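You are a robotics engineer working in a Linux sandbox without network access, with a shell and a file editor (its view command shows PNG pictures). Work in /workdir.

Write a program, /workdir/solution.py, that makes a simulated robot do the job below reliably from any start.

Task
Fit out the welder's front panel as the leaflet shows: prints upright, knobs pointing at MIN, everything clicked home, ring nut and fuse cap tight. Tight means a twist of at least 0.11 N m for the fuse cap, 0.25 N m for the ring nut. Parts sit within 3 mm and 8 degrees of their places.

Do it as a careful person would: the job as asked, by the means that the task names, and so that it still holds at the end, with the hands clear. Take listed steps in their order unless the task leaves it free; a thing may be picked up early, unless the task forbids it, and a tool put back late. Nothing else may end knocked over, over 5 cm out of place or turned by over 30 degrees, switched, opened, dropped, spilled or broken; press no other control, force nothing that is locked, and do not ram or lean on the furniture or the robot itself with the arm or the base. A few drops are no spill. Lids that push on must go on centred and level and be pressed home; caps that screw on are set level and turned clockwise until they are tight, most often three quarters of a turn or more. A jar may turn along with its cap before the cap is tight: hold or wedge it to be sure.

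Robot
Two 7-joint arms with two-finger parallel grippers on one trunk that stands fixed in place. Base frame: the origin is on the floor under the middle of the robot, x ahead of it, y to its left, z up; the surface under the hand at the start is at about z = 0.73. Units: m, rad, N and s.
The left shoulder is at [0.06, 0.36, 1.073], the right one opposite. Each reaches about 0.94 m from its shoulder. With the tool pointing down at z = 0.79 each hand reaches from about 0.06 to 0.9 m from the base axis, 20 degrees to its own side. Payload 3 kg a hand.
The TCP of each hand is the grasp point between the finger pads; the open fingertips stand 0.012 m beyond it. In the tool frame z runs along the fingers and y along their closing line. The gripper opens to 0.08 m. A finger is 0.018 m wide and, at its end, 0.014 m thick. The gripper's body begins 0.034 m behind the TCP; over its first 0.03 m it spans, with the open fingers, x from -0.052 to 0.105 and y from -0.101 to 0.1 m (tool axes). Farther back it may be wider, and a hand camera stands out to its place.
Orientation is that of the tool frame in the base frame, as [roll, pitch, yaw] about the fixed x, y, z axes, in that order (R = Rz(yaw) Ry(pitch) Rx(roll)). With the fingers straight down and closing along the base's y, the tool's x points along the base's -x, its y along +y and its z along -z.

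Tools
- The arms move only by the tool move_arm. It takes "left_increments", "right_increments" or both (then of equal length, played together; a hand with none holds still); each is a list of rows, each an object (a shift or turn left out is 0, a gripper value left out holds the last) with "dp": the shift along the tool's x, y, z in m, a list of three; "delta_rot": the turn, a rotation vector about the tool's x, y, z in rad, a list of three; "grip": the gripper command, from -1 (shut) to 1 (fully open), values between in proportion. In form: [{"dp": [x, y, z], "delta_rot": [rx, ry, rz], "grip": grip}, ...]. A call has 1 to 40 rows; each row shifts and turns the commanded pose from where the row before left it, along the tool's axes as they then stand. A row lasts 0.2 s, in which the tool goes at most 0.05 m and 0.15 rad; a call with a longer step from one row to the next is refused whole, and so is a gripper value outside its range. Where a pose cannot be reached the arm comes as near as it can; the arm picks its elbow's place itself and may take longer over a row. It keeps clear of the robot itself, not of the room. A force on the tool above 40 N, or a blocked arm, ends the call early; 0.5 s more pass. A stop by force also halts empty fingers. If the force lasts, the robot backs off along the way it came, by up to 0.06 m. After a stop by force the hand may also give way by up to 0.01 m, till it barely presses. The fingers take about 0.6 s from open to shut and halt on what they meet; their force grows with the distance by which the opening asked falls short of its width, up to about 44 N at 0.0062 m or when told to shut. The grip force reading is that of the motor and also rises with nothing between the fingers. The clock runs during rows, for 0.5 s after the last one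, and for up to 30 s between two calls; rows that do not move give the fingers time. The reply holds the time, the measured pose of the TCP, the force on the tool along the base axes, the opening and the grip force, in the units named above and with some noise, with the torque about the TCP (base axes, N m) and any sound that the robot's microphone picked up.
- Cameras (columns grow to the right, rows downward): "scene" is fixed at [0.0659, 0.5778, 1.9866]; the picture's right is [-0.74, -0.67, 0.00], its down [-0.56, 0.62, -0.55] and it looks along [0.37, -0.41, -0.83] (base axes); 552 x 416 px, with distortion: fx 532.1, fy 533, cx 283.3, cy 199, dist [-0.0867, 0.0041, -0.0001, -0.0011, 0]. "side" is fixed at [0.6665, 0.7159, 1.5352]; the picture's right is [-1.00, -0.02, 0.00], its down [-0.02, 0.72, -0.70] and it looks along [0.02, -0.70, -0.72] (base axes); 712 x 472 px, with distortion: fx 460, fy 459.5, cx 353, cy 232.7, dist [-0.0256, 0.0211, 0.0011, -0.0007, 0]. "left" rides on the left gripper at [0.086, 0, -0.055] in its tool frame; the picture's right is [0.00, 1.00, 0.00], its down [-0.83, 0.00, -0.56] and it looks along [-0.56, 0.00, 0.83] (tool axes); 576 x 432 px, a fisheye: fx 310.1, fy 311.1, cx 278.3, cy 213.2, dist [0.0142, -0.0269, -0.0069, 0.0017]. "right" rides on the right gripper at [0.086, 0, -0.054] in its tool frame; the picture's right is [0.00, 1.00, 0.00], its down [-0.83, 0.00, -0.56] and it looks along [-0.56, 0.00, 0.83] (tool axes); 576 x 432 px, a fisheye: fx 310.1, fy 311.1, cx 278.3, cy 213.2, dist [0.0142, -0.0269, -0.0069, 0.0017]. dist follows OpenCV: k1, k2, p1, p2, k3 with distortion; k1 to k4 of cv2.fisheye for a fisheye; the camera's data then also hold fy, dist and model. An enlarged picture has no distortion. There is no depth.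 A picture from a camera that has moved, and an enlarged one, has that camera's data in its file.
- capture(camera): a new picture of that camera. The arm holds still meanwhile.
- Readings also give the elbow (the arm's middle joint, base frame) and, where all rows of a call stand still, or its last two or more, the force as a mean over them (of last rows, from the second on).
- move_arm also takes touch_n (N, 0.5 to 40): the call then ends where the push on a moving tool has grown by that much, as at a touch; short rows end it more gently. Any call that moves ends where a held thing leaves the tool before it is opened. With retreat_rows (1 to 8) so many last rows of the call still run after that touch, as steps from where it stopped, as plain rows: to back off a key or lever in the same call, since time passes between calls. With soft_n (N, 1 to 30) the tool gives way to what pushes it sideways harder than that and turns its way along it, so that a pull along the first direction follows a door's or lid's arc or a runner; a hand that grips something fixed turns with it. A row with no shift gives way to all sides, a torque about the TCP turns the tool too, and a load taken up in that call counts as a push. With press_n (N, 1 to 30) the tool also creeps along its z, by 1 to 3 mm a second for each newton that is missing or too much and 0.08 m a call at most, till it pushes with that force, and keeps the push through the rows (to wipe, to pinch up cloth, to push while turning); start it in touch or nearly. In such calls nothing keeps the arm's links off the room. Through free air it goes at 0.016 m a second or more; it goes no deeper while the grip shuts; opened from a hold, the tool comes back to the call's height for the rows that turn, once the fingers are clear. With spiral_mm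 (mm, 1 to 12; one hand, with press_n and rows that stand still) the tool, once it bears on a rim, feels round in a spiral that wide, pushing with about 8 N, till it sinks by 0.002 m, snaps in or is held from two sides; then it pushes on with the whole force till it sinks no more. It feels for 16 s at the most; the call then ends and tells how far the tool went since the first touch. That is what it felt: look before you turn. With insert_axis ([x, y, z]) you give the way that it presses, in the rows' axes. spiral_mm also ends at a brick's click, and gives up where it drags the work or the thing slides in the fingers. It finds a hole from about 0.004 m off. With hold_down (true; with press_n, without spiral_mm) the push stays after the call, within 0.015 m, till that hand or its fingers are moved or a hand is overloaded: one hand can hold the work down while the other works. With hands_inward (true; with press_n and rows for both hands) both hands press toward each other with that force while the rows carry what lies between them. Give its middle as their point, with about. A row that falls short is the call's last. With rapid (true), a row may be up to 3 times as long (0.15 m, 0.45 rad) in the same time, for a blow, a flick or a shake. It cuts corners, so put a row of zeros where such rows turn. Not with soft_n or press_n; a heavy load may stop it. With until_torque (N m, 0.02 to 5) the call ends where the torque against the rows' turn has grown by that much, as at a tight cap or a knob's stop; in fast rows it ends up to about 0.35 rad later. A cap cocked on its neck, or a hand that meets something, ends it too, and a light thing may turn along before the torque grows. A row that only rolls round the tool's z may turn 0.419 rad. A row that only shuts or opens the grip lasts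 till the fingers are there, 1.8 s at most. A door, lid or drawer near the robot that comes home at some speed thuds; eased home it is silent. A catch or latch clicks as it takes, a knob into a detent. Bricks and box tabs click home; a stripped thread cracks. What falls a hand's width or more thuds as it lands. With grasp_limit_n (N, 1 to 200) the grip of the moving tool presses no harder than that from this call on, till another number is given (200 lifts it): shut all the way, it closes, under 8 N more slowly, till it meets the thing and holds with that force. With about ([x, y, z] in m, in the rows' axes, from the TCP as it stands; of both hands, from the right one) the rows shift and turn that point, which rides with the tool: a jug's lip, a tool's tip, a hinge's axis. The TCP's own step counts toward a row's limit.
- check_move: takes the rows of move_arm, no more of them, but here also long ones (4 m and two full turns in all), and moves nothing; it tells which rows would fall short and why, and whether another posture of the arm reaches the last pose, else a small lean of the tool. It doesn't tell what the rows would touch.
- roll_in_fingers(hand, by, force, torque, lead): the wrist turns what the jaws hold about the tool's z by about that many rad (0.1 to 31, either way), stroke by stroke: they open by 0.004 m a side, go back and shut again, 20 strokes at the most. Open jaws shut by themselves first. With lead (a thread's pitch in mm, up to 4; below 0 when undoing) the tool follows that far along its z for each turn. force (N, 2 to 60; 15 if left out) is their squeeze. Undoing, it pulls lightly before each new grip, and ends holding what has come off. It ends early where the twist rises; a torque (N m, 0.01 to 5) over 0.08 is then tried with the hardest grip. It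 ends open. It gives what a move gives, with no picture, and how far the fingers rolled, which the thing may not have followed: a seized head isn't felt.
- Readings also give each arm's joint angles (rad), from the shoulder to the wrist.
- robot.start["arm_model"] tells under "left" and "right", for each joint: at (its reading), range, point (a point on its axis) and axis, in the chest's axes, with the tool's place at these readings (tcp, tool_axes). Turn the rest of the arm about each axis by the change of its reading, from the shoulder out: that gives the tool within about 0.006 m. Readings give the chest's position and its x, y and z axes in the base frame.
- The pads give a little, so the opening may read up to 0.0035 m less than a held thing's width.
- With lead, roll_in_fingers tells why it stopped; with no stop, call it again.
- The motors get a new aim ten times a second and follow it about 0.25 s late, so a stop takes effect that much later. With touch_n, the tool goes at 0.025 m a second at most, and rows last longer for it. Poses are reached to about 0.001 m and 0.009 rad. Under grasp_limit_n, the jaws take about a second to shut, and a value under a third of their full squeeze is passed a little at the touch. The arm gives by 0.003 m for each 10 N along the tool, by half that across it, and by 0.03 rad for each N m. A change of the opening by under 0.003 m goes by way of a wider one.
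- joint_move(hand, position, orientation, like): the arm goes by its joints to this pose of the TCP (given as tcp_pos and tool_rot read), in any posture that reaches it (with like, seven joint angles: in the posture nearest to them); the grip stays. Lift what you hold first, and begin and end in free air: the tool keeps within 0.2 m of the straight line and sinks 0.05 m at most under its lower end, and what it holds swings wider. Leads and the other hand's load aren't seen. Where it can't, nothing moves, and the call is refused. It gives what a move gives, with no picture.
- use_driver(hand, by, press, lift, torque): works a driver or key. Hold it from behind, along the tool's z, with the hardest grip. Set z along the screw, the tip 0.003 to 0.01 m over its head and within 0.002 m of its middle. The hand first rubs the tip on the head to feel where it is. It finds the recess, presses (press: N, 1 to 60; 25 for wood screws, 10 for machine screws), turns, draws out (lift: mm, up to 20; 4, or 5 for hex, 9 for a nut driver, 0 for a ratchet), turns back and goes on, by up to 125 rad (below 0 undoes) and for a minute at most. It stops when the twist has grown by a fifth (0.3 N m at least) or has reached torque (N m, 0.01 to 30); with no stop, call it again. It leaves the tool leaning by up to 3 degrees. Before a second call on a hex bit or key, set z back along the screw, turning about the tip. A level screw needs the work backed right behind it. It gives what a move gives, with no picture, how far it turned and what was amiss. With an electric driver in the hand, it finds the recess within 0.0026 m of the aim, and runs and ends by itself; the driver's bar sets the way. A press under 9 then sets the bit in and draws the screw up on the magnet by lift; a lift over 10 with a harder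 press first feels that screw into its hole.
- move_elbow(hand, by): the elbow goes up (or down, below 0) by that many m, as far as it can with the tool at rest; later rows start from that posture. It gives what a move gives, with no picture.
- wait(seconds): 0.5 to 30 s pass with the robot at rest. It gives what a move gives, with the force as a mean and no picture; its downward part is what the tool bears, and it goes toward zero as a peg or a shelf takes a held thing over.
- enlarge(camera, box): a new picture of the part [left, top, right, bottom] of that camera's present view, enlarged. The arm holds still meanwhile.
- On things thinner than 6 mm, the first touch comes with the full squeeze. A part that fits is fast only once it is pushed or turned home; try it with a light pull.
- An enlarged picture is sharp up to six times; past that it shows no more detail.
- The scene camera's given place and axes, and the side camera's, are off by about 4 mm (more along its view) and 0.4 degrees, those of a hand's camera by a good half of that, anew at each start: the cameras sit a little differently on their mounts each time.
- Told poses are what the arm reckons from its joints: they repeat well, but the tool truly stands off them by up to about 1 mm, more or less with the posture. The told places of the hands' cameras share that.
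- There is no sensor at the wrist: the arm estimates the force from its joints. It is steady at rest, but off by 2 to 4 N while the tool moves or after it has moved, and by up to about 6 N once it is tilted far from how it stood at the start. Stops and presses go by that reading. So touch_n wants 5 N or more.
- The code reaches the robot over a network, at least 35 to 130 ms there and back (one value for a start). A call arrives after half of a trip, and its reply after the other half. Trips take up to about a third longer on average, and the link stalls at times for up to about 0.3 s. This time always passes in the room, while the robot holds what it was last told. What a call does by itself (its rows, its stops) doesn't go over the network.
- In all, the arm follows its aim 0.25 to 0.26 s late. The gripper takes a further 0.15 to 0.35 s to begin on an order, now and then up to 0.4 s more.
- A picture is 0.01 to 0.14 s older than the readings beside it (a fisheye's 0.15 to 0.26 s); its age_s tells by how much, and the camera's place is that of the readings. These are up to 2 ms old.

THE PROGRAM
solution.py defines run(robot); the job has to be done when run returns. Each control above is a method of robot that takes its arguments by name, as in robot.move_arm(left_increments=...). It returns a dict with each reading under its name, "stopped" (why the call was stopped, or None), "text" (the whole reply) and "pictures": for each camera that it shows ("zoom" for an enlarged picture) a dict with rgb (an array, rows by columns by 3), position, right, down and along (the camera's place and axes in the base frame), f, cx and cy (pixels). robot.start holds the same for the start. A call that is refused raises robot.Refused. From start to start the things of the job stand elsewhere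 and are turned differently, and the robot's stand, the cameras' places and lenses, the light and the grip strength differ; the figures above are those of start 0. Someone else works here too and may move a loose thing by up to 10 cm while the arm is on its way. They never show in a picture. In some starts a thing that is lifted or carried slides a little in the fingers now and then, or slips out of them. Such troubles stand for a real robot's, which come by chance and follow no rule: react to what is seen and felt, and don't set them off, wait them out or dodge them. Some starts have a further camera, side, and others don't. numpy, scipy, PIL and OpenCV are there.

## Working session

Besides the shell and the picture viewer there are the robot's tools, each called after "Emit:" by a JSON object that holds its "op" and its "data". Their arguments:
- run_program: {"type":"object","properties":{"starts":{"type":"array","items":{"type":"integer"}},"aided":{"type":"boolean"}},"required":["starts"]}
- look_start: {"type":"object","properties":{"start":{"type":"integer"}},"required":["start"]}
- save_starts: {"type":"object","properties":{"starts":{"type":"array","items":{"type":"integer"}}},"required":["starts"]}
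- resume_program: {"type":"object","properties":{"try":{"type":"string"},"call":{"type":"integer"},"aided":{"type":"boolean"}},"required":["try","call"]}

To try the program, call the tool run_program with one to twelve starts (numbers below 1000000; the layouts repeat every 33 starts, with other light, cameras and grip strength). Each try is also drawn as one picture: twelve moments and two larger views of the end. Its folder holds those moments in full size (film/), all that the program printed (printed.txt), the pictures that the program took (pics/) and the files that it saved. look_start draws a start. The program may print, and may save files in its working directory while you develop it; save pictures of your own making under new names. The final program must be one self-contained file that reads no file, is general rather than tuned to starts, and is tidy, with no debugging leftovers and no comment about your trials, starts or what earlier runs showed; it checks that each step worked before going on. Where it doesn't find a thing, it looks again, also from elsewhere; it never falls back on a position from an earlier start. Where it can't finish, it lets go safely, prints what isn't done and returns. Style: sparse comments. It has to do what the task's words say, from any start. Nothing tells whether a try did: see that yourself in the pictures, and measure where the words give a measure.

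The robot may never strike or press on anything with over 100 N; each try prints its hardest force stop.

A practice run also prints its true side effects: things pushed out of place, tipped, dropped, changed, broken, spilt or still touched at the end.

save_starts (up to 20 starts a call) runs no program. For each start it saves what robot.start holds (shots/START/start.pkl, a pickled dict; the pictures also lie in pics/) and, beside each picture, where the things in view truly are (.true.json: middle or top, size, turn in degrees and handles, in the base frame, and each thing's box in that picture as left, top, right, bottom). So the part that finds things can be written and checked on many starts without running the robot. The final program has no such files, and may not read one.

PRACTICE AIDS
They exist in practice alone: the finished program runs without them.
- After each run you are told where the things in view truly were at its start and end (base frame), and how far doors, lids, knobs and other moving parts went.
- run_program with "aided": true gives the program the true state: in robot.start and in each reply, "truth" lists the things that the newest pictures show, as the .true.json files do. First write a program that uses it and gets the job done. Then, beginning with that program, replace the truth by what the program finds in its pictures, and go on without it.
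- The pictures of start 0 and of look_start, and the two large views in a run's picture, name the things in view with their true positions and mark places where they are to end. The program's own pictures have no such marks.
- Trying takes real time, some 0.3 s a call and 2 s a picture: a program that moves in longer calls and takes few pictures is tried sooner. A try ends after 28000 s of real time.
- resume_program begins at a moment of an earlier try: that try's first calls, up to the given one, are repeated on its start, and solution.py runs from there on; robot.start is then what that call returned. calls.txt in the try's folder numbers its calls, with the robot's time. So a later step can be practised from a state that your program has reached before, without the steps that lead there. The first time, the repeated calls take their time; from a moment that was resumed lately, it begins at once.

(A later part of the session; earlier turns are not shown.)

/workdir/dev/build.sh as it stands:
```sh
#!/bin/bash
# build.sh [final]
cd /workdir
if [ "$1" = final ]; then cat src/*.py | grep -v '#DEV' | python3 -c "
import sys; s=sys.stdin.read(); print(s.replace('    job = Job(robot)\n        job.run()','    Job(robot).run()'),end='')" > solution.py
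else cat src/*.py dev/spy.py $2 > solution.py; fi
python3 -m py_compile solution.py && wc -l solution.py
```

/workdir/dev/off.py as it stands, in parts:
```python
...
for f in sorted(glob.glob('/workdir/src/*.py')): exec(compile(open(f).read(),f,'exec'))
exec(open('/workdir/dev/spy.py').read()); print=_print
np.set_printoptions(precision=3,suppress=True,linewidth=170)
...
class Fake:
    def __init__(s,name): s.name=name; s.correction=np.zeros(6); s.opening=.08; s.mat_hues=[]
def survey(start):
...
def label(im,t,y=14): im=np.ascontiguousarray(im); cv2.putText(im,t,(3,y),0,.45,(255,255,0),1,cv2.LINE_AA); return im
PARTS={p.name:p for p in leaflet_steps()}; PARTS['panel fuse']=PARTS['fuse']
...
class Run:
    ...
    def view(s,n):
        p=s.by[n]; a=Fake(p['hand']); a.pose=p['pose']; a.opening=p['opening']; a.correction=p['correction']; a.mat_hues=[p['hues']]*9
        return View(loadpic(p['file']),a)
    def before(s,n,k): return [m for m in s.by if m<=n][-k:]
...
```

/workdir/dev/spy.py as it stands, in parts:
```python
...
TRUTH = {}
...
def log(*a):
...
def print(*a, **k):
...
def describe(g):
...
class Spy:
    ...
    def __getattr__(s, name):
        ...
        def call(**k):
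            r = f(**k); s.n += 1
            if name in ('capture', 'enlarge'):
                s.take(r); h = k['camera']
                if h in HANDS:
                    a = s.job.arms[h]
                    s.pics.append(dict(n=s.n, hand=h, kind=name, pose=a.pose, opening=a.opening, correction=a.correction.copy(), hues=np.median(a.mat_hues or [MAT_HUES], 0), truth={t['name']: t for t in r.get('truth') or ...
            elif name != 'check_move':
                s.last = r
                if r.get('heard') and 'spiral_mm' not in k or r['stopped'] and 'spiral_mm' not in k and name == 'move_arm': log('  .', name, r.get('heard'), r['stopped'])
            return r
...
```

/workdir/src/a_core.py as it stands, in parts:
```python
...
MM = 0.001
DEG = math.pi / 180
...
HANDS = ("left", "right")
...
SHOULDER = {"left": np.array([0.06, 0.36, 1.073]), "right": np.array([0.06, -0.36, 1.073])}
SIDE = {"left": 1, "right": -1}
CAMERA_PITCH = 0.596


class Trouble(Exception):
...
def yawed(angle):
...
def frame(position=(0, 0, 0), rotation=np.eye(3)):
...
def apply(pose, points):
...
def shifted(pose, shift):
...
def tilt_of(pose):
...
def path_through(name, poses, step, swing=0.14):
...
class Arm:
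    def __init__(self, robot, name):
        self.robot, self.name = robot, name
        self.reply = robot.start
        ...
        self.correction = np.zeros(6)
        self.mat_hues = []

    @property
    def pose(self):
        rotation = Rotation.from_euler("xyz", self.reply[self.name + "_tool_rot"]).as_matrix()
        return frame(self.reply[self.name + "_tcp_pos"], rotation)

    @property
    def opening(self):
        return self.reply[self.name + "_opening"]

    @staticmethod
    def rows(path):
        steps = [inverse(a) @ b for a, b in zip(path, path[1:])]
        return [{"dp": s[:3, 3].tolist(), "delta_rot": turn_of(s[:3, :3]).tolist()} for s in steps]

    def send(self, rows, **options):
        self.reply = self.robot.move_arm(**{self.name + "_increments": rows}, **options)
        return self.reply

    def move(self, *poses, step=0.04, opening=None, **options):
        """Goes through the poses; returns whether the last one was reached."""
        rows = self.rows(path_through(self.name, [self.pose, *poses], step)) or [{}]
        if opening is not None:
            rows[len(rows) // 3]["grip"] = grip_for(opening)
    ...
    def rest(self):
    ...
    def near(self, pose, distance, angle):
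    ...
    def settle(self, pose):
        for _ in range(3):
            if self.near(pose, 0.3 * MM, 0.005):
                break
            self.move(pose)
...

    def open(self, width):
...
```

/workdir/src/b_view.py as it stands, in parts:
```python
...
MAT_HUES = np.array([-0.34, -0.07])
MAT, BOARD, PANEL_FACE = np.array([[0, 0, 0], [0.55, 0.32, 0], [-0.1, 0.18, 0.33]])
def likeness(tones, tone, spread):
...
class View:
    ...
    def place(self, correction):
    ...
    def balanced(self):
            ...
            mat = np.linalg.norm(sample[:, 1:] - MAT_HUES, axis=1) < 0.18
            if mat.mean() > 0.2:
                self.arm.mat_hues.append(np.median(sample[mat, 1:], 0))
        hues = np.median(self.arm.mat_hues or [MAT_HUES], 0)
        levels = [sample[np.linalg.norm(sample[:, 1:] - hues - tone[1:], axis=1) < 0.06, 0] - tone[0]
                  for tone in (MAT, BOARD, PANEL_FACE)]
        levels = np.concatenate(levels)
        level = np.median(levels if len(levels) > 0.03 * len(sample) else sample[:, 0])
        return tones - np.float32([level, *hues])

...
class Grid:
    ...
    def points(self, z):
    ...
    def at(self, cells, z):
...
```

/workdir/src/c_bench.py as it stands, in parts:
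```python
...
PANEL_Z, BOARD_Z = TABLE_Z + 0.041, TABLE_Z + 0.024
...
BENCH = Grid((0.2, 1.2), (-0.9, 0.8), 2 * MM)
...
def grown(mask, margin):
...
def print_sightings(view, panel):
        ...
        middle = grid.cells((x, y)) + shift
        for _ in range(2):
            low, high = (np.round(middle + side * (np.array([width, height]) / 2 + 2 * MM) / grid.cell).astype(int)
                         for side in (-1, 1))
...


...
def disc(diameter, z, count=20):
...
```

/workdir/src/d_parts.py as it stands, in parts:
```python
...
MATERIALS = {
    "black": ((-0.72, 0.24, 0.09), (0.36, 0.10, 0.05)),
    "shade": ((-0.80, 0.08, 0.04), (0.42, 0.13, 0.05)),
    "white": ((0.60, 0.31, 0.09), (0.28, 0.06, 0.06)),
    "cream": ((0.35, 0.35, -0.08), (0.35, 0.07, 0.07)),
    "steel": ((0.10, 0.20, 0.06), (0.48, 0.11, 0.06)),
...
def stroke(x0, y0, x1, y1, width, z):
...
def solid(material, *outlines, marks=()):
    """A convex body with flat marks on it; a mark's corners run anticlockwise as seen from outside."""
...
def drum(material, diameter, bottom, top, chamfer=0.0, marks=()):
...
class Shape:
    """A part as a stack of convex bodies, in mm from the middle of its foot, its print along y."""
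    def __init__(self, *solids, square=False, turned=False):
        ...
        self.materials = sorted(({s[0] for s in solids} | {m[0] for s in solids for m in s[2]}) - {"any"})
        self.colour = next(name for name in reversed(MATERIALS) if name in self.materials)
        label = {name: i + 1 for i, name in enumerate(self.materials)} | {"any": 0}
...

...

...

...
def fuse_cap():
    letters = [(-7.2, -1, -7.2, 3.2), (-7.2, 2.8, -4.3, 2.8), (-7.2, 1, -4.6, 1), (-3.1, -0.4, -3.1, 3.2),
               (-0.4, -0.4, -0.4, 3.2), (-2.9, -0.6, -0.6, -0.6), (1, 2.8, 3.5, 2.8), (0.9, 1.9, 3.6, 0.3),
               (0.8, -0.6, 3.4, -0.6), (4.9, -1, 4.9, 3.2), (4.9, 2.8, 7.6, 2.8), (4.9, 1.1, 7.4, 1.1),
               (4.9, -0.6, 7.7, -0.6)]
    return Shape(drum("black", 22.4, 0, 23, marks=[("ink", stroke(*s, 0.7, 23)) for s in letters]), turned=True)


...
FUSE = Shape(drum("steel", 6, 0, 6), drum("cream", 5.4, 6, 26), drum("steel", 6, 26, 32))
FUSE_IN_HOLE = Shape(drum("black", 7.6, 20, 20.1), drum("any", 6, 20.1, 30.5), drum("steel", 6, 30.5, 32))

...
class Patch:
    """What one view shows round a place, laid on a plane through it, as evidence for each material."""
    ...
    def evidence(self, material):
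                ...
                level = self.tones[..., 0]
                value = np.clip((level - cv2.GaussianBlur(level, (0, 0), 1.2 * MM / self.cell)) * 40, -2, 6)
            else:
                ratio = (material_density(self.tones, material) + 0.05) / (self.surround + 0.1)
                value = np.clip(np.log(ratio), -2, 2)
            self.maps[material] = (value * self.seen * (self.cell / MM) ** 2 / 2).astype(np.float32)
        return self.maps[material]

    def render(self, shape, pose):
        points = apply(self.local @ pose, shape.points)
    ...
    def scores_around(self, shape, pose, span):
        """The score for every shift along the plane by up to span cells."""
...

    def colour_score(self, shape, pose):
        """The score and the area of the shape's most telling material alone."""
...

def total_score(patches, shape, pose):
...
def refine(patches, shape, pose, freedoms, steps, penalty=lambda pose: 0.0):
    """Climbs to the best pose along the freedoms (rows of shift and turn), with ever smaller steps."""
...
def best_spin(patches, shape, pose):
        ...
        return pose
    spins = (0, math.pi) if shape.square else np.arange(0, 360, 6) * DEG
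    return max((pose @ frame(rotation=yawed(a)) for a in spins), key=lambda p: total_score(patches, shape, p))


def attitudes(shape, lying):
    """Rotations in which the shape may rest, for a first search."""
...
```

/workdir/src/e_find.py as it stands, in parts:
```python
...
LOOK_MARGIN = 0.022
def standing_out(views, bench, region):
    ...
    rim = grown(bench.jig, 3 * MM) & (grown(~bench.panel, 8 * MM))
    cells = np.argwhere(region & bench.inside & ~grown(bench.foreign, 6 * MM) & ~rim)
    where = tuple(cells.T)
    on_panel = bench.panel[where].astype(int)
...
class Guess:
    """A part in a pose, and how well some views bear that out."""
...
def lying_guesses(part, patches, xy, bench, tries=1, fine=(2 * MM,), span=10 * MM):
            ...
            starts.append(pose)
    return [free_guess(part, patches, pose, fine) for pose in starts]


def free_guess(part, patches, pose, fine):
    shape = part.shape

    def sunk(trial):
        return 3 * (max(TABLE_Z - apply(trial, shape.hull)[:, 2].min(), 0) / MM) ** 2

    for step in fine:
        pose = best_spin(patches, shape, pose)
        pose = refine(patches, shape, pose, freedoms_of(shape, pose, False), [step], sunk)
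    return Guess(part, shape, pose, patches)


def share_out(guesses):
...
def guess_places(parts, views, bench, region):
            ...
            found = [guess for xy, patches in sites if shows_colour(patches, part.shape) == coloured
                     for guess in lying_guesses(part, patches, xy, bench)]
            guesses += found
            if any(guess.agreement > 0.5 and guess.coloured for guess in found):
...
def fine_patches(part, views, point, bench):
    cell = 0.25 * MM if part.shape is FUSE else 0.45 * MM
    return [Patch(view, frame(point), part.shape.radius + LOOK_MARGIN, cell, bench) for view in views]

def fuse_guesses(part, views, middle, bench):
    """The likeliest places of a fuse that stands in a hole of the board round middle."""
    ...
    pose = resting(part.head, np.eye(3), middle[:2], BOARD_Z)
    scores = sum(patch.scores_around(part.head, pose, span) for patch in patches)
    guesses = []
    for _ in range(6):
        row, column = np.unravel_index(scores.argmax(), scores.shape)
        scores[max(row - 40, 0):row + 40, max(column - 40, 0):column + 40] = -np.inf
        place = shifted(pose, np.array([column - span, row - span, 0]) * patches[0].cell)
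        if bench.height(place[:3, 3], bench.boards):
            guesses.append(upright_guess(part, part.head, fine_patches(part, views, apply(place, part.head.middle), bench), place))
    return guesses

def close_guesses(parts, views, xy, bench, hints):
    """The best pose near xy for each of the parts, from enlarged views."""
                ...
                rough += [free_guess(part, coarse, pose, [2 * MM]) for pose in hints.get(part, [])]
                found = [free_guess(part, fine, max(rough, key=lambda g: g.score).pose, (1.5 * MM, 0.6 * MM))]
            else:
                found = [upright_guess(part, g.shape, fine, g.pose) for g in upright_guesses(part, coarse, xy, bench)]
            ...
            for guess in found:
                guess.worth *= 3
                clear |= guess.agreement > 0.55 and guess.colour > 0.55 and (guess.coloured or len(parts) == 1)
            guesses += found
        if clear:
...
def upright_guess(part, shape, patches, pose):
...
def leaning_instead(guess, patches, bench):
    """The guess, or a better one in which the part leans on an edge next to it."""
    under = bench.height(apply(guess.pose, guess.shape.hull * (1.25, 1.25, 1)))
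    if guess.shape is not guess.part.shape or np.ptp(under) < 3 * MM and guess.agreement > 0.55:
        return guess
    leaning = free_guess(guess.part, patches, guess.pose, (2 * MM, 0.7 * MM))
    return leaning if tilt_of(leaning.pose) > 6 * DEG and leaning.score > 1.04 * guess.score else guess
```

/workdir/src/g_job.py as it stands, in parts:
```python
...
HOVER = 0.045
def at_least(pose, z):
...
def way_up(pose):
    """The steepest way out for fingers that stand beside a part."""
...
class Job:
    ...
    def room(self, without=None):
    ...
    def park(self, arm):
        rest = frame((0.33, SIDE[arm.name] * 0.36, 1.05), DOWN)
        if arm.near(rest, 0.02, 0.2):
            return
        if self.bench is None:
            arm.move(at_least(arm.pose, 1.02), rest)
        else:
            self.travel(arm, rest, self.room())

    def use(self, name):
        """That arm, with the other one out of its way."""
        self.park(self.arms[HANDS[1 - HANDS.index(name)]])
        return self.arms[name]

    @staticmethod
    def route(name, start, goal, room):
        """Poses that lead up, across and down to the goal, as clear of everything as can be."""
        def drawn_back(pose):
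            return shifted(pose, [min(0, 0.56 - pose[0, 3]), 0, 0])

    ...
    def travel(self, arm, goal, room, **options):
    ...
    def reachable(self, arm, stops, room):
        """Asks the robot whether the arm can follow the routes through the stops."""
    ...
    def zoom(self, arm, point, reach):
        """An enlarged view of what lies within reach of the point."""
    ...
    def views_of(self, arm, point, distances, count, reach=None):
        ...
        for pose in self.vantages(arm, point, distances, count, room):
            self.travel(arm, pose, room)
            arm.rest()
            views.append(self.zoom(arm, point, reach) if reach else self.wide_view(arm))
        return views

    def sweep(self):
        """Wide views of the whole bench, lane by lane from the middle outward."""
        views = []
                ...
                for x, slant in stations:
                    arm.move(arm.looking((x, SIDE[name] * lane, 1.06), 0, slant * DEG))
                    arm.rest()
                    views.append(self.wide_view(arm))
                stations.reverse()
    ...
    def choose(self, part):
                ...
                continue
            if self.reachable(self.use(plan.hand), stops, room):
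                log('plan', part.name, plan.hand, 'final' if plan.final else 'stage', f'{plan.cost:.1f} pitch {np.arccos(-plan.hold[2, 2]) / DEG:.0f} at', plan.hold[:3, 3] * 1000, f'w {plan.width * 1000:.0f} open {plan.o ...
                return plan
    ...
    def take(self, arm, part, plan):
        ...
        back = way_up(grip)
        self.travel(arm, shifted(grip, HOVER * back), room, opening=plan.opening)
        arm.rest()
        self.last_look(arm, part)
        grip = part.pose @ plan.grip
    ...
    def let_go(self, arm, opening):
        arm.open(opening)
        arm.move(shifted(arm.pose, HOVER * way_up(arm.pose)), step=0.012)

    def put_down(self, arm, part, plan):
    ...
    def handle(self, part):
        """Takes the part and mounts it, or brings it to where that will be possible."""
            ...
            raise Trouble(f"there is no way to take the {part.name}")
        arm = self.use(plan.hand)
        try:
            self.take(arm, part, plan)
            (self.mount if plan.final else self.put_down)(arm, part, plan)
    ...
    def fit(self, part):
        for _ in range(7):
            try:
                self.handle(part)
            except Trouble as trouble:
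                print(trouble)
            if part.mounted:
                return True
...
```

View /workdir/view/a.png

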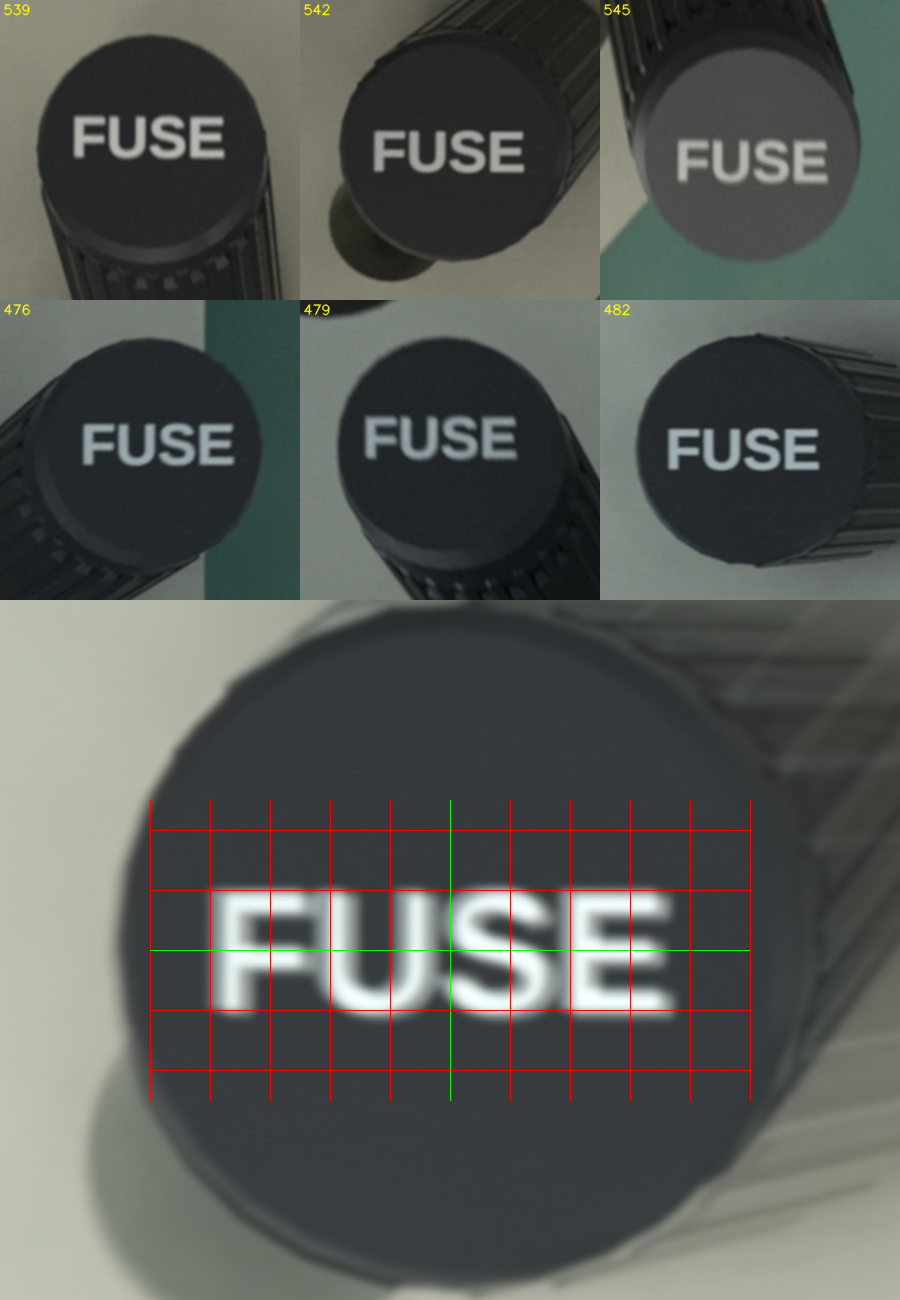

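```bash
cd /workdir; python3 - <<'E'
import re
def sub(f,a,b,n=1):
    s=open(f).read(); assert s.count(a)>=1,(f,a); 
    if n==1: assert s.count(a)==1,(f,a,s.count(a))
    open(f,'w').write(s.replace(a,b))
A,B,C,D,E_,F,G=['src/'+x for x in 'a_core.py b_view.py c_bench.py d_parts.py e_find.py f_plan.py g_job.py'.split()]
# arm
sub(A,'CAMERA_PITCH = 0.596\n','CAMERA_PITCH = 0.596\nELBOW_UP = [0, -0.9, 0, 2.9, 0, 1.2, 0]\n')
sub(A,'        self.mat_hues = []\n','        self.mat_tones, self.heard = [], ""\n')
sub(A,'''    @staticmethod
    def rows(path):''','''    @property
    def twist(self):
        """How far the elbow has drifted round from its highest place."""
        return abs(self.reply[self.name + "_joint angles"][2])

    def untwist(self):
        try:
            self.reply = self.robot.joint_move(hand=self.name, position=list(self.reply[self.name + "_tcp_pos"]),
                                               orientation=list(self.reply[self.name + "_tool_rot"]), like=ELBOW_UP)
        except self.robot.Refused:
            self.reply = self.robot.move_elbow(hand=self.name, by=0.3)

    @staticmethod
    def rows(path):''')
sub(A,'''**options)
        return self.reply

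    def move(self, *poses, step=0.04, opening=None, **options):
        """Goes through the poses; returns whether the last one was reached."""
        rows = self.rows(path_through(self.name, [self.pose, *poses], step)) or [{}]
''','''**options)
        self.heard += str(self.reply.get("heard") or "")
        return self.reply

    def move(self, *poses, step=0.04, opening=None, pause=0, **options):
        """Goes through the poses and stands still for some rows; returns whether the last pose was reached."""
        rows = self.rows(path_through(self.name, [self.pose, *poses], step)) + [{} for _ in range(pause)] or [{}]
''')
sub(A,'''        for _ in range(3):
            if self.near(pose, 0.3 * MM, 0.005):''','''        for _ in range(2):
            if self.near(pose, 0.45 * MM, 0.006):''')
# view
sub(B,'''            if mat.mean() > 0.2:
                self.arm.mat_hues.append(np.median(sample[mat, 1:], 0))
        hues = np.median(self.arm.mat_hues or [MAT_HUES], 0)
''','''            if mat.mean() > 0.2:
                self.arm.mat_tones.append(np.median(sample[mat], 0))
        usual, *hues = np.median(self.arm.mat_tones or [np.r_[np.median(sample[:, 0]), MAT_HUES]], 0)
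''')
sub(B,'''        level = np.median(levels if len(levels) > 0.03 * len(sample) else sample[:, 0])
''','''        level = np.clip(np.median(levels) if len(levels) > 0.05 * len(sample) else usual, usual - 0.25, usual + 0.4)
''')
# parts
sub(D,'''    letters = [(-7.2, -1, -7.2, 3.2), (-7.2, 2.8, -4.3, 2.8), (-7.2, 1, -4.6, 1), (-3.1, -0.4, -3.1, 3.2),
               (-0.4, -0.4, -0.4, 3.2), (-2.9, -0.6, -0.6, -0.6), (1, 2.8, 3.5, 2.8), (0.9, 1.9, 3.6, 0.3),
               (0.8, -0.6, 3.4, -0.6), (4.9, -1, 4.9, 3.2), (4.9, 2.8, 7.6, 2.8), (4.9, 1.1, 7.4, 1.1),
               (4.9, -0.6, 7.7, -0.6)]
    return Shape(drum("black", 22.4, 0, 23, marks=[("ink", stroke(*s, 0.7, 23)) for s in letters]), turned=True)
''','''    letters = [(-7.1, -2, -7.1, 2), (-7.1, 1.7, -4.4, 1.7), (-7.1, 0, -4.6, 0), (-3.4, -1.2, -3.4, 2),
               (-0.7, -1.2, -0.7, 2), (-3.1, -1.7, -1, -1.7), (0.6, 1.7, 3, 1.7), (0.5, 0.9, 3.2, -0.8),
               (0.4, -1.7, 3, -1.7), (4.5, -2, 4.5, 2), (4.5, 1.7, 7.3, 1.7), (4.5, 0, 7.1, 0), (4.5, -1.7, 7.4, -1.7)]
    return Shape(solid("black", disc(22.4, 0), disc(22.4, 21.8), disc(20, 23),
                       marks=[("ink", stroke(*line, 0.5, 23)) for line in letters]), turned=True)
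''')
sub(D,'''FUSE_IN_HOLE = Shape(drum("black", 7.6, 20, 20.1), drum("any", 6, 20.1, 30.5), drum("steel", 6, 30.5, 32))''',
'''FUSE_IN_HOLE = Shape(drum("gap", 7.8, 20, 20.1), drum("any", 5.8, 20.1, 30.5), drum("gleam", 5.8, 30.5, 32))
FUSE_IN_HOLDER = Shape(drum("any", 5.4, 21, 26), drum("steel", 6, 26, 32))''')
sub(D,'''        self.colour = next(name for name in reversed(MATERIALS) if name in self.materials)''',
'''        self.colour = next(name for name in [*reversed(MATERIALS), "gleam"] if name in self.materials)''')
sub(D,'''                value = np.clip((level - cv2.GaussianBlur(level, (0, 0), 1.2 * MM / self.cell)) * 40, -2, 6)
''','''                value = np.clip((level - cv2.GaussianBlur(level, (0, 0), 1.2 * MM / self.cell)) * 40, -2, 6)
            elif material in ("gap", "gleam"):
                # A hole is darker than the board round it, and bright metal is bluer.
                board = self.tones[self.seen & (likeness(self.tones, BOARD, 0.1) > 0.5)]
                level, _, blue = np.moveaxis(self.tones - (np.median(board, 0) if len(board) else BOARD), -1, 0)
                value = np.clip(-level / 0.07 - 2.5 if material == "gap" else
                                np.minimum(blue / 0.022 - 2.5, level / 0.1 + 4), -2, 2)
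''')
sub(D,'''    def colour_score(self, shape, pose):''','''    def ink_score(self, shape, pose):
        """How well the shape's print agrees, if it may be shifted a little."""
        span = round(1.4 * MM / self.cell)
        mask = np.uint8(self.render(shape, pose) == shape.materials.index("ink") + 1)[span:-span, span:-span]
        x, y, width, height = cv2.boundingRect(mask)
        if not width:
            return 0
        window = self.evidence("ink")[y:y + height + 2 * span, x:x + width + 2 * span]
        return cv2.matchTemplate(window, np.float32(mask[y:y + height, x:x + width]), cv2.TM_CCORR).max()

    def colour_score(self, shape, pose):''')
sub(D,'''    spins = (0, math.pi) if shape.square else np.arange(0, 360, 6) * DEG
    return max((pose @ frame(rotation=yawed(a)) for a in spins), key=lambda p: total_score(patches, shape, p))
''','''    spins = (0, math.pi) if shape.square else np.arange(0, 360, 6) * DEG
    score = Patch.ink_score if "ink" in shape.materials and not shape.square else Patch.score
    return max((pose @ frame(rotation=yawed(angle)) for angle in spins),
               key=lambda spun: sum(score(patch, shape, spun) for patch in patches))
''')
# find
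sub(E_,'''    cell = 0.25 * MM if part.shape is FUSE else 0.45 * MM
''','''    cell = 0.25 * MM if part.shape.radius < 0.0165 else 0.45 * MM
''')
sub(E_,'''    scores = sum(patch.scores_around(part.head, pose, span) for patch in patches)
    guesses = []
    for _ in range(6):''','''    scores = sum(patch.scores_around(part.head, pose, span) for patch in patches)
    bare = [cv2.blur(likeness(patch.tones, BOARD, 0.12) * (patch.tones[..., 0] > 0), (55, 55)) for patch in patches]
    scores[np.median(bare, 0)[40:-40, 40:-40] < 0.5] = -np.inf
    guesses = []
    for _ in range(3):''')
sub(E_,'''            guesses.append(upright_guess(part, part.head, fine_patches(part, views, apply(place, part.head.middle), bench), place))
''','''            fine = fine_patches(part, views, apply(place, part.head.middle), bench)
            guesses.append(upright_guess(part, part.head, fine, place))
''')
sub(E_,'''    return [free_guess(part, patches, pose, fine) for pose in starts]
''','''    return [free_guess(part, patches, pose, fine) for pose in starts]


def propped(guess, bench):
    """Whether anything next to the part could hold it up aslant."""
    lowest = apply(guess.pose, guess.shape.hull)[:, 2].min()
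    ring = guess.middle + np.vstack([disc(2 * guess.shape.radius * share, 0) for share in (0.5, 0.85, 1.2)])
    return bench.height(ring).max() > lowest + 3.5 * MM or np.ptp(bench.height(ring[:20])) > 3 * MM


def can_rest(guess, bench):
    """Whether a pose that is not upright is one in which a part can lie."""
    tilt = tilt_of(guess.pose) / DEG
    return tilt > 6 and (60 < tilt < 120 or tilt > 168 or propped(guess, bench))
''')
sub(E_,'''                     for guess in lying_guesses(part, patches, xy, bench)]
''','''                     for guess in lying_guesses(part, patches, xy, bench) if tilt_of(guess.pose) > 6 * DEG]
''')
sub(E_,'''                found = [free_guess(part, fine, max(rough, key=lambda g: g.score).pose, (1.5 * MM, 0.6 * MM))]
''','''                rough = max(rough, key=lambda guess: guess.score * (1 if can_rest(guess, bench) else 0.8))
                found = [free_guess(part, fine, rough.pose, (1.5 * MM, 0.6 * MM))]
                found = [guess for guess in found if tilt_of(guess.pose) > 6 * DEG]
''')
sub(E_,'''                guess.worth *= 3
                clear |= guess.agreement > 0.55 and guess.colour > 0.55 and (guess.coloured or len(parts) == 1)
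''','''                guess.worth *= 3 if tilt_of(guess.pose) < 0.01 or can_rest(guess, bench) else 1.5
                clear |= min(guess.agreement, guess.colour) > (0.55 if guess.coloured or len(parts) == 1 else 0.85)
''')
sub(E_,'''    under = bench.height(apply(guess.pose, guess.shape.hull * (1.25, 1.25, 1)))
    if guess.shape is not guess.part.shape or np.ptp(under) < 3 * MM and guess.agreement > 0.55:
        return guess
''','''    if guess.shape is not guess.part.shape or not propped(guess, bench):
        return guess
''')
sub(E_,'''    cells = np.argwhere(region & bench.inside & ~grown(bench.foreign, 6 * MM) & ~rim)
''','''    reached = np.min([np.linalg.norm(BENCH.points(0)[..., :2] - SHOULDER[name][:2], axis=-1) for name in HANDS], 0) < 0.95
    region = region & reached & (np.abs(BENCH.points(0)[..., 1]) < 0.68)
    cells = np.argwhere(region & bench.inside & ~grown(bench.foreign, 6 * MM) & ~rim)
''')
# job
sub(G,'''        if arm.near(rest, 0.02, 0.2):
            return
        if self.bench is None:
            arm.move(at_least(arm.pose, 1.02), rest)
        else:
            self.travel(arm, rest, self.room())

    def use(self, name):
        """That arm, with the other one out of its way."""
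        self.park(self.arms[HANDS[1 - HANDS.index(name)]])
        return self.arms[name]
''','''        if arm.near(rest, 0.02, 0.2):
            return False
        if self.bench is None:
            arm.move(at_least(arm.pose, 1.02), rest)
        else:
            self.travel(arm, rest, self.room())
        if arm.twist > 0.15 and arm.near(rest, 0.02, 0.2):
            arm.untwist()
        return True

    def use(self, name):
        """That arm in a good posture, with the other one out of its way."""
        self.park(self.arms[HANDS[1 - HANDS.index(name)]])
        if self.arms[name].twist > 0.8:
            self.park(self.arms[name])
        return self.arms[name]
''')
sub(G,'''            self.travel(arm, pose, room)
            arm.rest()
''','''            self.travel(arm, pose, room, pause=2)
''')
sub(G,'''slant * DEG))
                    arm.rest()
''','''slant * DEG), pause=2)
''')
sub(G,'''            if self.reachable(self.use(plan.hand), stops, room):
''','''            arm = self.use(plan.hand)
            if self.reachable(arm, stops, room) or self.park(arm) and self.reachable(arm, stops, room):
''')
sub(G,'''room, opening=plan.opening)
        arm.rest()
''','''room, opening=plan.opening, pause=2)
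''')
sub(G,'''        arm.move(shifted(arm.pose, HOVER * way_up(arm.pose)), step=0.012)
''','''        arm.move(shifted(arm.pose, HOVER * way_up(arm.pose)), step=0.012, pause=2)
''')
sub(G,'''True
        arm.rest()
        view = self.zoom(arm, part.middle, part.shape.radius + LOOK_MARGIN)
        patches = fine_patches(part, [view], apply(part.pose, part.head.middle), None)
        pose = refine(patches, part.head, best_spin(patches, part.head, part.pose), [np.eye(6)[2], np.eye(6)[5]], [1.5 * MM, 0.5 * MM])
        log('mounted', describe(Guess(part, part.head, pose, patches))''','''True
        head = FUSE_IN_HOLDER if part.shape is FUSE else part.head
        view = self.zoom(arm, apply(part.pose, head.middle), part.shape.radius + LOOK_MARGIN)
        patches = fine_patches(part, [view], apply(part.pose, head.middle), None)
        pose = refine(patches, head, best_spin(patches, head, part.pose), [np.eye(6)[2], np.eye(6)[5]], [1.5 * MM, 0.5 * MM])
        log('mounted', describe(Guess(part, head, pose, patches))''')
sub(G,'''        for _ in range(7):
            try:
                self.handle(part)
            except Trouble as trouble:
                print(trouble)
''','''        troubles = []
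        for _ in range(7):
            try:
                self.handle(part)
            except Trouble as trouble:
                print(trouble)
                troubles.append(str(trouble))
                if troubles.count(troubles[-1]) > (0 if "no way" in troubles[-1] or "not to be found" in troubles[-1] else 2): #DEV
                    break #DEV
''')
sub('dev/spy.py',"hues=np.median(a.mat_hues or [MAT_HUES], 0)","tones=list(a.mat_tones)[-40:]")
sub('dev/off.py',"s.mat_hues=[]","s.mat_tones=[]")
sub('dev/off.py',"a.mat_hues=[p['hues']]*9","a.mat_tones=list(p['tones']) if 'tones' in p else [np.r_[4.45,p['hues']]]*9")
E
export OMP_NUM_THREADS=1; python3 - <<'E'
exec(open('/workdir/dev/off.py').read())
print({n:round(p.shape.radius*1000,1) for n,p in PARTS.items()})
import time
for r in ('012_start34','012_start36'):
    R=Run(r)
    n=[int(l.split()[0][1:]) for l in open(R.dir+'/log.txt') if l.split()[1]=='fuse'][0]
    V=[R.view(m) for m in R.before(n,3)]; TRUTH.update(R.by[R.before(n,1)[0]]['truth'])
    labels,count=ndimage.label(R.B.boards)
    mid=min((BENCH.at(ndimage.center_of_mass(labels==l),BOARD_Z) for l in range(1,count+1)),key=lambda m:m[1])
    t=time.time(); print([describe(g) for g in fuse_guesses(PARTS['fuse'],V,mid,R.B)],time.time()-t)
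    P=PARTS['fuse cap']
    for n in [int(l.split()[0][1:]) for l in open(R.dir+'/log.txt') if l.split()[1]=='inspect' and 'fuse cap:' in l and ' e' in l.split('fuse cap:')[1][:16]][:3]:
        V=[R.view(m) for m in R.before(n,3)]; TRUTH.update(R.by[R.before(n,1)[0]]['truth'])
        t=time.time(); print([describe(g) for g in close_guesses([P],V,np.array(TRUTH['fuse cap']['centre'][:2]),R.B,{})],time.time()-t)
E
```

```text
{'volt meter': np.float64(30.5), 'amp meter': np.float64(30.5), 'gas rocker': np.float64(21.9), 'power rocker': np.float64(21.9), 'ready lens': np.float64(15.8), 'overheat lens': np.float64(15.8), 'insulating bush': np.float64(22.1), 'torch connector': np.float64(22.1), 'ring nut': np.float64(28.0), 'fuse': np.float64(16.3), 'fuse cap': np.float64(16.1), 'plus terminal': np.float64(21.7), 'minus terminal': np.float64(21.7), 'voltage knob': np.float64(17.0), 'speed knob': np.float64(17.0), 'panel fuse': np.float64(16.3)}
['78/61/w226 e0.1,-0.9', '-11/-33/w0 FAR@0.624,-0.384', '0/-19/w0 FAR@0.613,-0.373'] 1.080038070678711
['83/78/w1951 e-0.0,-1.0 y-1.3'] 0.5129120349884033
['86/79/w2156 e0.1,-1.2 y0.1'] 0.5078256130218506
['86/80/w2172 e0.1,-1.2 y1.1'] 0.3211178779602051
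['71/53/w161 e-0.8,-0.5', '-29/-30/w0 FAR@0.566,-0.434', '-13/-34/w0 FAR@0.585,-0.440'] 0.8480446338653564
['82/78/w1974 e-0.1,0.4 y-0.3'] 0.3195643424987793
['83/77/w1971 e-0.1,0.3 y0.4'] 0.32113003730773926
['82/77/w1886 e-0.3,0.4 y0.2'] 0.36298537254333496
```

```bash
cd /workdir; dev/build.sh
```

```text
1958 solution.py
```

Emit:
{"op": "run_program", "data": {"starts": [34,37,39,53], "aided": true}}

```text
start 34: the program ran to its end; ended at 1060 s after 504 calls; force stops 0; side effects: none; picture: runs/014_start34/film.png
truly, at the start (base frame, m): insulating bush middle [0.529, -0.212, 0.741], turned 168.0 degrees; torch connector middle [0.507, 0.075, 0.748], turned 115.0 degrees; panel fuse middle [0.616, -0.301, 0.75], turned -86.0 degrees; volt meter middle [0.497, 0.232, 0.742], turned 74.0 degrees; amp meter middle [0.777, 0.232, 0.742], turned 91.0 degrees; gas rocker middle [0.86, 0.312, 0.745], turned -166.0 degrees; power rocker middle [0.669, 0.436, 0.745], turned -83.0 degrees; voltage knob middle [0.578, 0.202, 0.763], turned 0.0 degrees; speed knob middle [0.597, 0.263, 0.763], turned -152.0 degrees; ready lens middle [0.554, -0.348, 0.745], turned -33.0 degrees; overheat lens middle [0.432, -0.258, 0.745], turned -111.0 degrees; minus terminal middle [0.432, 0.065, 0.745], turned -46.0 degrees; plus terminal middle [0.429, 0.17, 0.745], turned 146.0 degrees; ring nut middle [0.755, -0.338, 0.765], turned 6.0 degrees; fuse cap middle [0.621, -0.372, 0.765], turned -134.0 degrees; torch parts board middle [0.695, -0.326, 0.742], turned -86.0 degrees
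truly, at the end (base frame, m): insulating bush middle [0.6, -0.052, 0.777], turned -174.0 degrees; torch connector middle [0.601, -0.053, 0.788], turned -93.0 degrees; panel fuse middle [0.604, -0.124, 0.774], turned -92.0 degrees; volt meter middle [0.726, 0.068, 0.766], turned -90.0 degrees; amp meter middle [0.726, -0.002, 0.766], turned -90.0 degrees; gas rocker middle [0.726, -0.068, 0.769], turned -91.0 degrees; power rocker middle [0.726, -0.12, 0.769], turned -90.0 degrees; voltage knob middle [0.664, 0.068, 0.782], turned -89.0 degrees; speed knob middle [0.664, -0.002, 0.782], turned -94.0 degrees; ready lens middle [0.676, -0.068, 0.769], turned -73.0 degrees; overheat lens middle [0.676, -0.12, 0.769], turned -140.0 degrees; minus terminal middle [0.594, 0.08, 0.768], turned -35.0 degrees; plus terminal middle [0.594, 0.028, 0.768], turned 126.0 degrees; ring nut middle [0.6, -0.052, 0.785], turned -66.0 degrees; fuse cap middle [0.604, -0.124, 0.784], turned -73.0 degrees; relay middle [0.572, 0.534, 0.752], turned -90.0 degrees
the torch connector slipped out of the fingers
calls 504 clock 1060 real 1583

start 37: the program ran to its end; ended at 1290 s after 608 calls; force stops 0; side effects: none; picture: runs/014_start37/film.png
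truly, at the start (base frame, m): insulating bush middle [0.594, -0.234, 0.741], turned -177.0 degrees; torch connector middle [0.555, -0.478, 0.748], turned 153.0 degrees; panel fuse middle [0.679, -0.267, 0.75], turned -96.0 degrees; volt meter middle [0.868, 0.343, 0.742], turned 84.0 degrees; amp meter middle [0.691, 0.457, 0.742], turned -146.0 degrees; gas rocker middle [0.862, 0.113, 0.742], turned 175.0 degrees; power rocker middle [0.848, 0.247, 0.745], turned -116.0 degrees; voltage knob middle [0.621, 0.163, 0.744], turned -178.0 degrees; speed knob middle [0.628, 0.359, 0.763], turned -90.0 degrees; ready lens middle [0.611, -0.286, 0.745], turned 5.0 degrees; overheat lens middle [0.535, -0.313, 0.745], turned 131.0 degrees; minus terminal middle [0.517, 0.054, 0.745], turned 19.0 degrees; plus terminal middle [0.495, 0.245, 0.745], turned 135.0 degrees; ring nut middle [0.814, -0.31, 0.765], turned -96.0 degrees; fuse cap middle [0.669, -0.373, 0.765], turned -96.0 degrees; control parts board middle [0.7, 0.28, 0.742], turned -90.0 degrees
truly, at the end (base frame, m): insulating bush middle [0.65, -0.052, 0.777], turned -179.0 degrees; torch connector middle [0.65, -0.051, 0.788], turned -90.0 degrees; volt meter middle [0.776, 0.068, 0.766], turned -90.0 degrees; amp meter middle [0.776, -0.002, 0.766], turned -90.0 degrees; gas rocker middle [0.457, -0.003, 0.745], turned 120.0 degrees; power rocker middle [0.776, -0.12, 0.769], turned -90.0 degrees; voltage knob middle [0.621, 0.163, 0.744], turned -178.0 degrees; speed knob middle [0.714, -0.002, 0.782], turned -92.0 degrees; ready lens middle [0.726, -0.068, 0.769], turned -4.0 degrees; overheat lens middle [0.726, -0.12, 0.769], turned 92.0 degrees; minus terminal middle [0.644, 0.08, 0.768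], turned 29.0 degrees; plus terminal middle [0.644, 0.028, 0.768], turned 116.0 degrees; ring nut middle [0.65, -0.052, 0.785], turned -112.0 degrees; fuse cap middle [0.654, -0.124, 0.784], turned -74.0 degrees
the gas rocker is not to be found
not done: the gas rocker
the power rocker has moved
the voltage knob has moved
the voltage knob has moved
the voltage knob has moved
not done: the voltage knob
calls 608 clock 1290 real 1929

start 39: the program ran to its end; ended at 1222 s after 591 calls; force stops 0; side effects: none; picture: runs/014_start39/film.png
truly, at the start (base frame, m): insulating bush middle [0.637, -0.54, 0.741], turned 37.0 degrees; torch connector middle [0.454, -0.285, 0.748], turned -121.0 degrees; panel fuse middle [0.574, -0.339, 0.75], turned -90.0 degrees; volt meter middle [0.523, -0.089, 0.746], turned -125.0 degrees; amp meter middle [0.897, 0.256, 0.742], turned -30.0 degrees; gas rocker middle [0.561, 0.382, 0.745], turned 58.0 degrees; power rocker middle [0.809, 0.234, 0.745], turned 98.0 degrees; voltage knob middle [0.579, 0.098, 0.743], turned 28.0 degrees; speed knob middle [0.59, 0.236, 0.763], turned -22.0 degrees; ready lens middle [0.498, -0.025, 0.745], turned -55.0 degrees; overheat lens middle [0.839, -0.318, 0.745], turned 25.0 degrees; minus terminal middle [0.39, 0.2, 0.745], turned -37.0 degrees; plus terminal middle [0.444, 0.131, 0.745], turned 0.0 degrees; ring nut middle [0.712, -0.37, 0.765], turned -90.0 degrees; fuse cap middle [0.574, -0.446, 0.765], turned -90.0 degrees; control parts board middle [0.65, 0.23, 0.742], turned -90.0 degrees
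truly, at the end (base frame, m): insulating bush middle [0.6, -0.102, 0.777], turned 180.0 degrees; torch connector middle [0.6, -0.102, 0.788], turned -90.0 degrees; volt meter middle [0.726, 0.018, 0.766], turned -90.0 degrees; amp meter middle [0.726, -0.052, 0.766], turned -90.0 degrees; gas rocker middle [0.726, -0.118, 0.769], turned -90.0 degrees; power rocker middle [0.726, -0.17, 0.769], turned -90.0 degrees; voltage knob middle [0.579, 0.098, 0.743], turned 28.0 degrees; speed knob middle [0.664, -0.052, 0.782], turned -91.0 degrees; ready lens middle [0.676, -0.118, 0.769], turned -89.0 degrees; overheat lens middle [0.676, -0.17, 0.769], turned -15.0 degrees; minus terminal middle [0.594, 0.03, 0.768], turned -57.0 degrees; plus terminal middle [0.594, -0.022, 0.768], turned -20.0 degrees; ring nut middle [0.6, -0.102, 0.785], turned -50.0 degrees; fuse cap middle [0.604, -0.174, 0.784], turned -76.0 degrees; relay middle [0.572, 0.484, 0.752], turned -90.0 degrees; terminal plug middle [0.572, 0.561, 0.748], turned -90.0 degrees
the amp meter slipped out of the fingers
the insulating bush does not go in
the voltage knob has moved
the voltage knob has moved
the voltage knob has moved
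not done: the voltage knob
calls 591 clock 1222 real 1814

start 53: the program ran to its end; ended at 1237 s after 583 calls; force stops 0; side effects: none; picture: runs/014_start53/film.png
truly, at the start (base frame, m): insulating bush middle [0.646, -0.571, 0.741], turned -158.0 degrees; torch connector middle [0.486, -0.211, 0.748], turned -101.0 degrees; panel fuse middle [0.624, -0.39, 0.75], turned -90.0 degrees; volt meter middle [0.531, 0.175, 0.742], turned 112.0 degrees; amp meter middle [0.44, 0.252, 0.742], turned 88.0 degrees; gas rocker middle [0.722, 0.342, 0.745], turned -41.0 degrees; power rocker middle [0.864, 0.181, 0.745], turned 82.0 degrees; voltage knob middle [0.628, 0.101, 0.763], turned 0.0 degrees; speed knob middle [0.606, 0.332, 0.739], turned 92.0 degrees; ready lens middle [0.827, -0.403, 0.745], turned -47.0 degrees; overheat lens middle [0.45, -0.503, 0.745], turned -168.0 degrees; minus terminal middle [0.893, 0.267, 0.745], turned -157.0 degrees; plus terminal middle [0.509, -0.026, 0.745], turned 177.0 degrees; ring nut middle [0.762, -0.42, 0.765], turned -90.0 degrees; fuse cap middle [0.624, -0.496, 0.765], turned -90.0 degrees; torch parts board middle [0.7, -0.42, 0.742], turned -90.0 degrees
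truly, at the end (base frame, m): insulating bush middle [0.65, -0.153, 0.777], turned -130.0 degrees; torch connector middle [0.65, -0.152, 0.788], turned -86.0 degrees; panel fuse middle [0.654, -0.223, 0.774], turned -42.0 degrees; volt meter middle [0.776, -0.032, 0.766], turned -90.0 degrees; amp meter middle [0.776, -0.102, 0.766], turned -90.0 degrees; gas rocker middle [0.776, -0.168, 0.769], turned -90.0 degrees; power rocker middle [0.776, -0.22, 0.769], turned -90.0 degrees; voltage knob middle [0.714, -0.032, 0.782], turned -89.0 degrees; speed knob middle [0.714, -0.102, 0.782], turned -89.0 degrees; ready lens middle [0.726, -0.168, 0.769], turned -17.0 degrees; overheat lens middle [0.726, -0.22, 0.769], turned -137.0 degrees; minus terminal middle [0.644, -0.02, 0.768], turned 163.0 degrees; plus terminal middle [0.644, -0.072, 0.768], turned 168.0 degrees; ring nut middle [0.65, -0.152, 0.785], turned -52.0 degrees; fuse cap middle [0.654, -0.224, 0.784], turned -80.0 degrees; relay middle [0.622, 0.434, 0.752], turned -90.0 degrees
the amp meter slipped out of the fingers
the fingers do not get to the speed knob
calls 583 clock 1237 real 1852
```

```bash
cd /workdir; ls runs | tail -4
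```

```text
014_start34
014_start37
014_start39
014_start53
```

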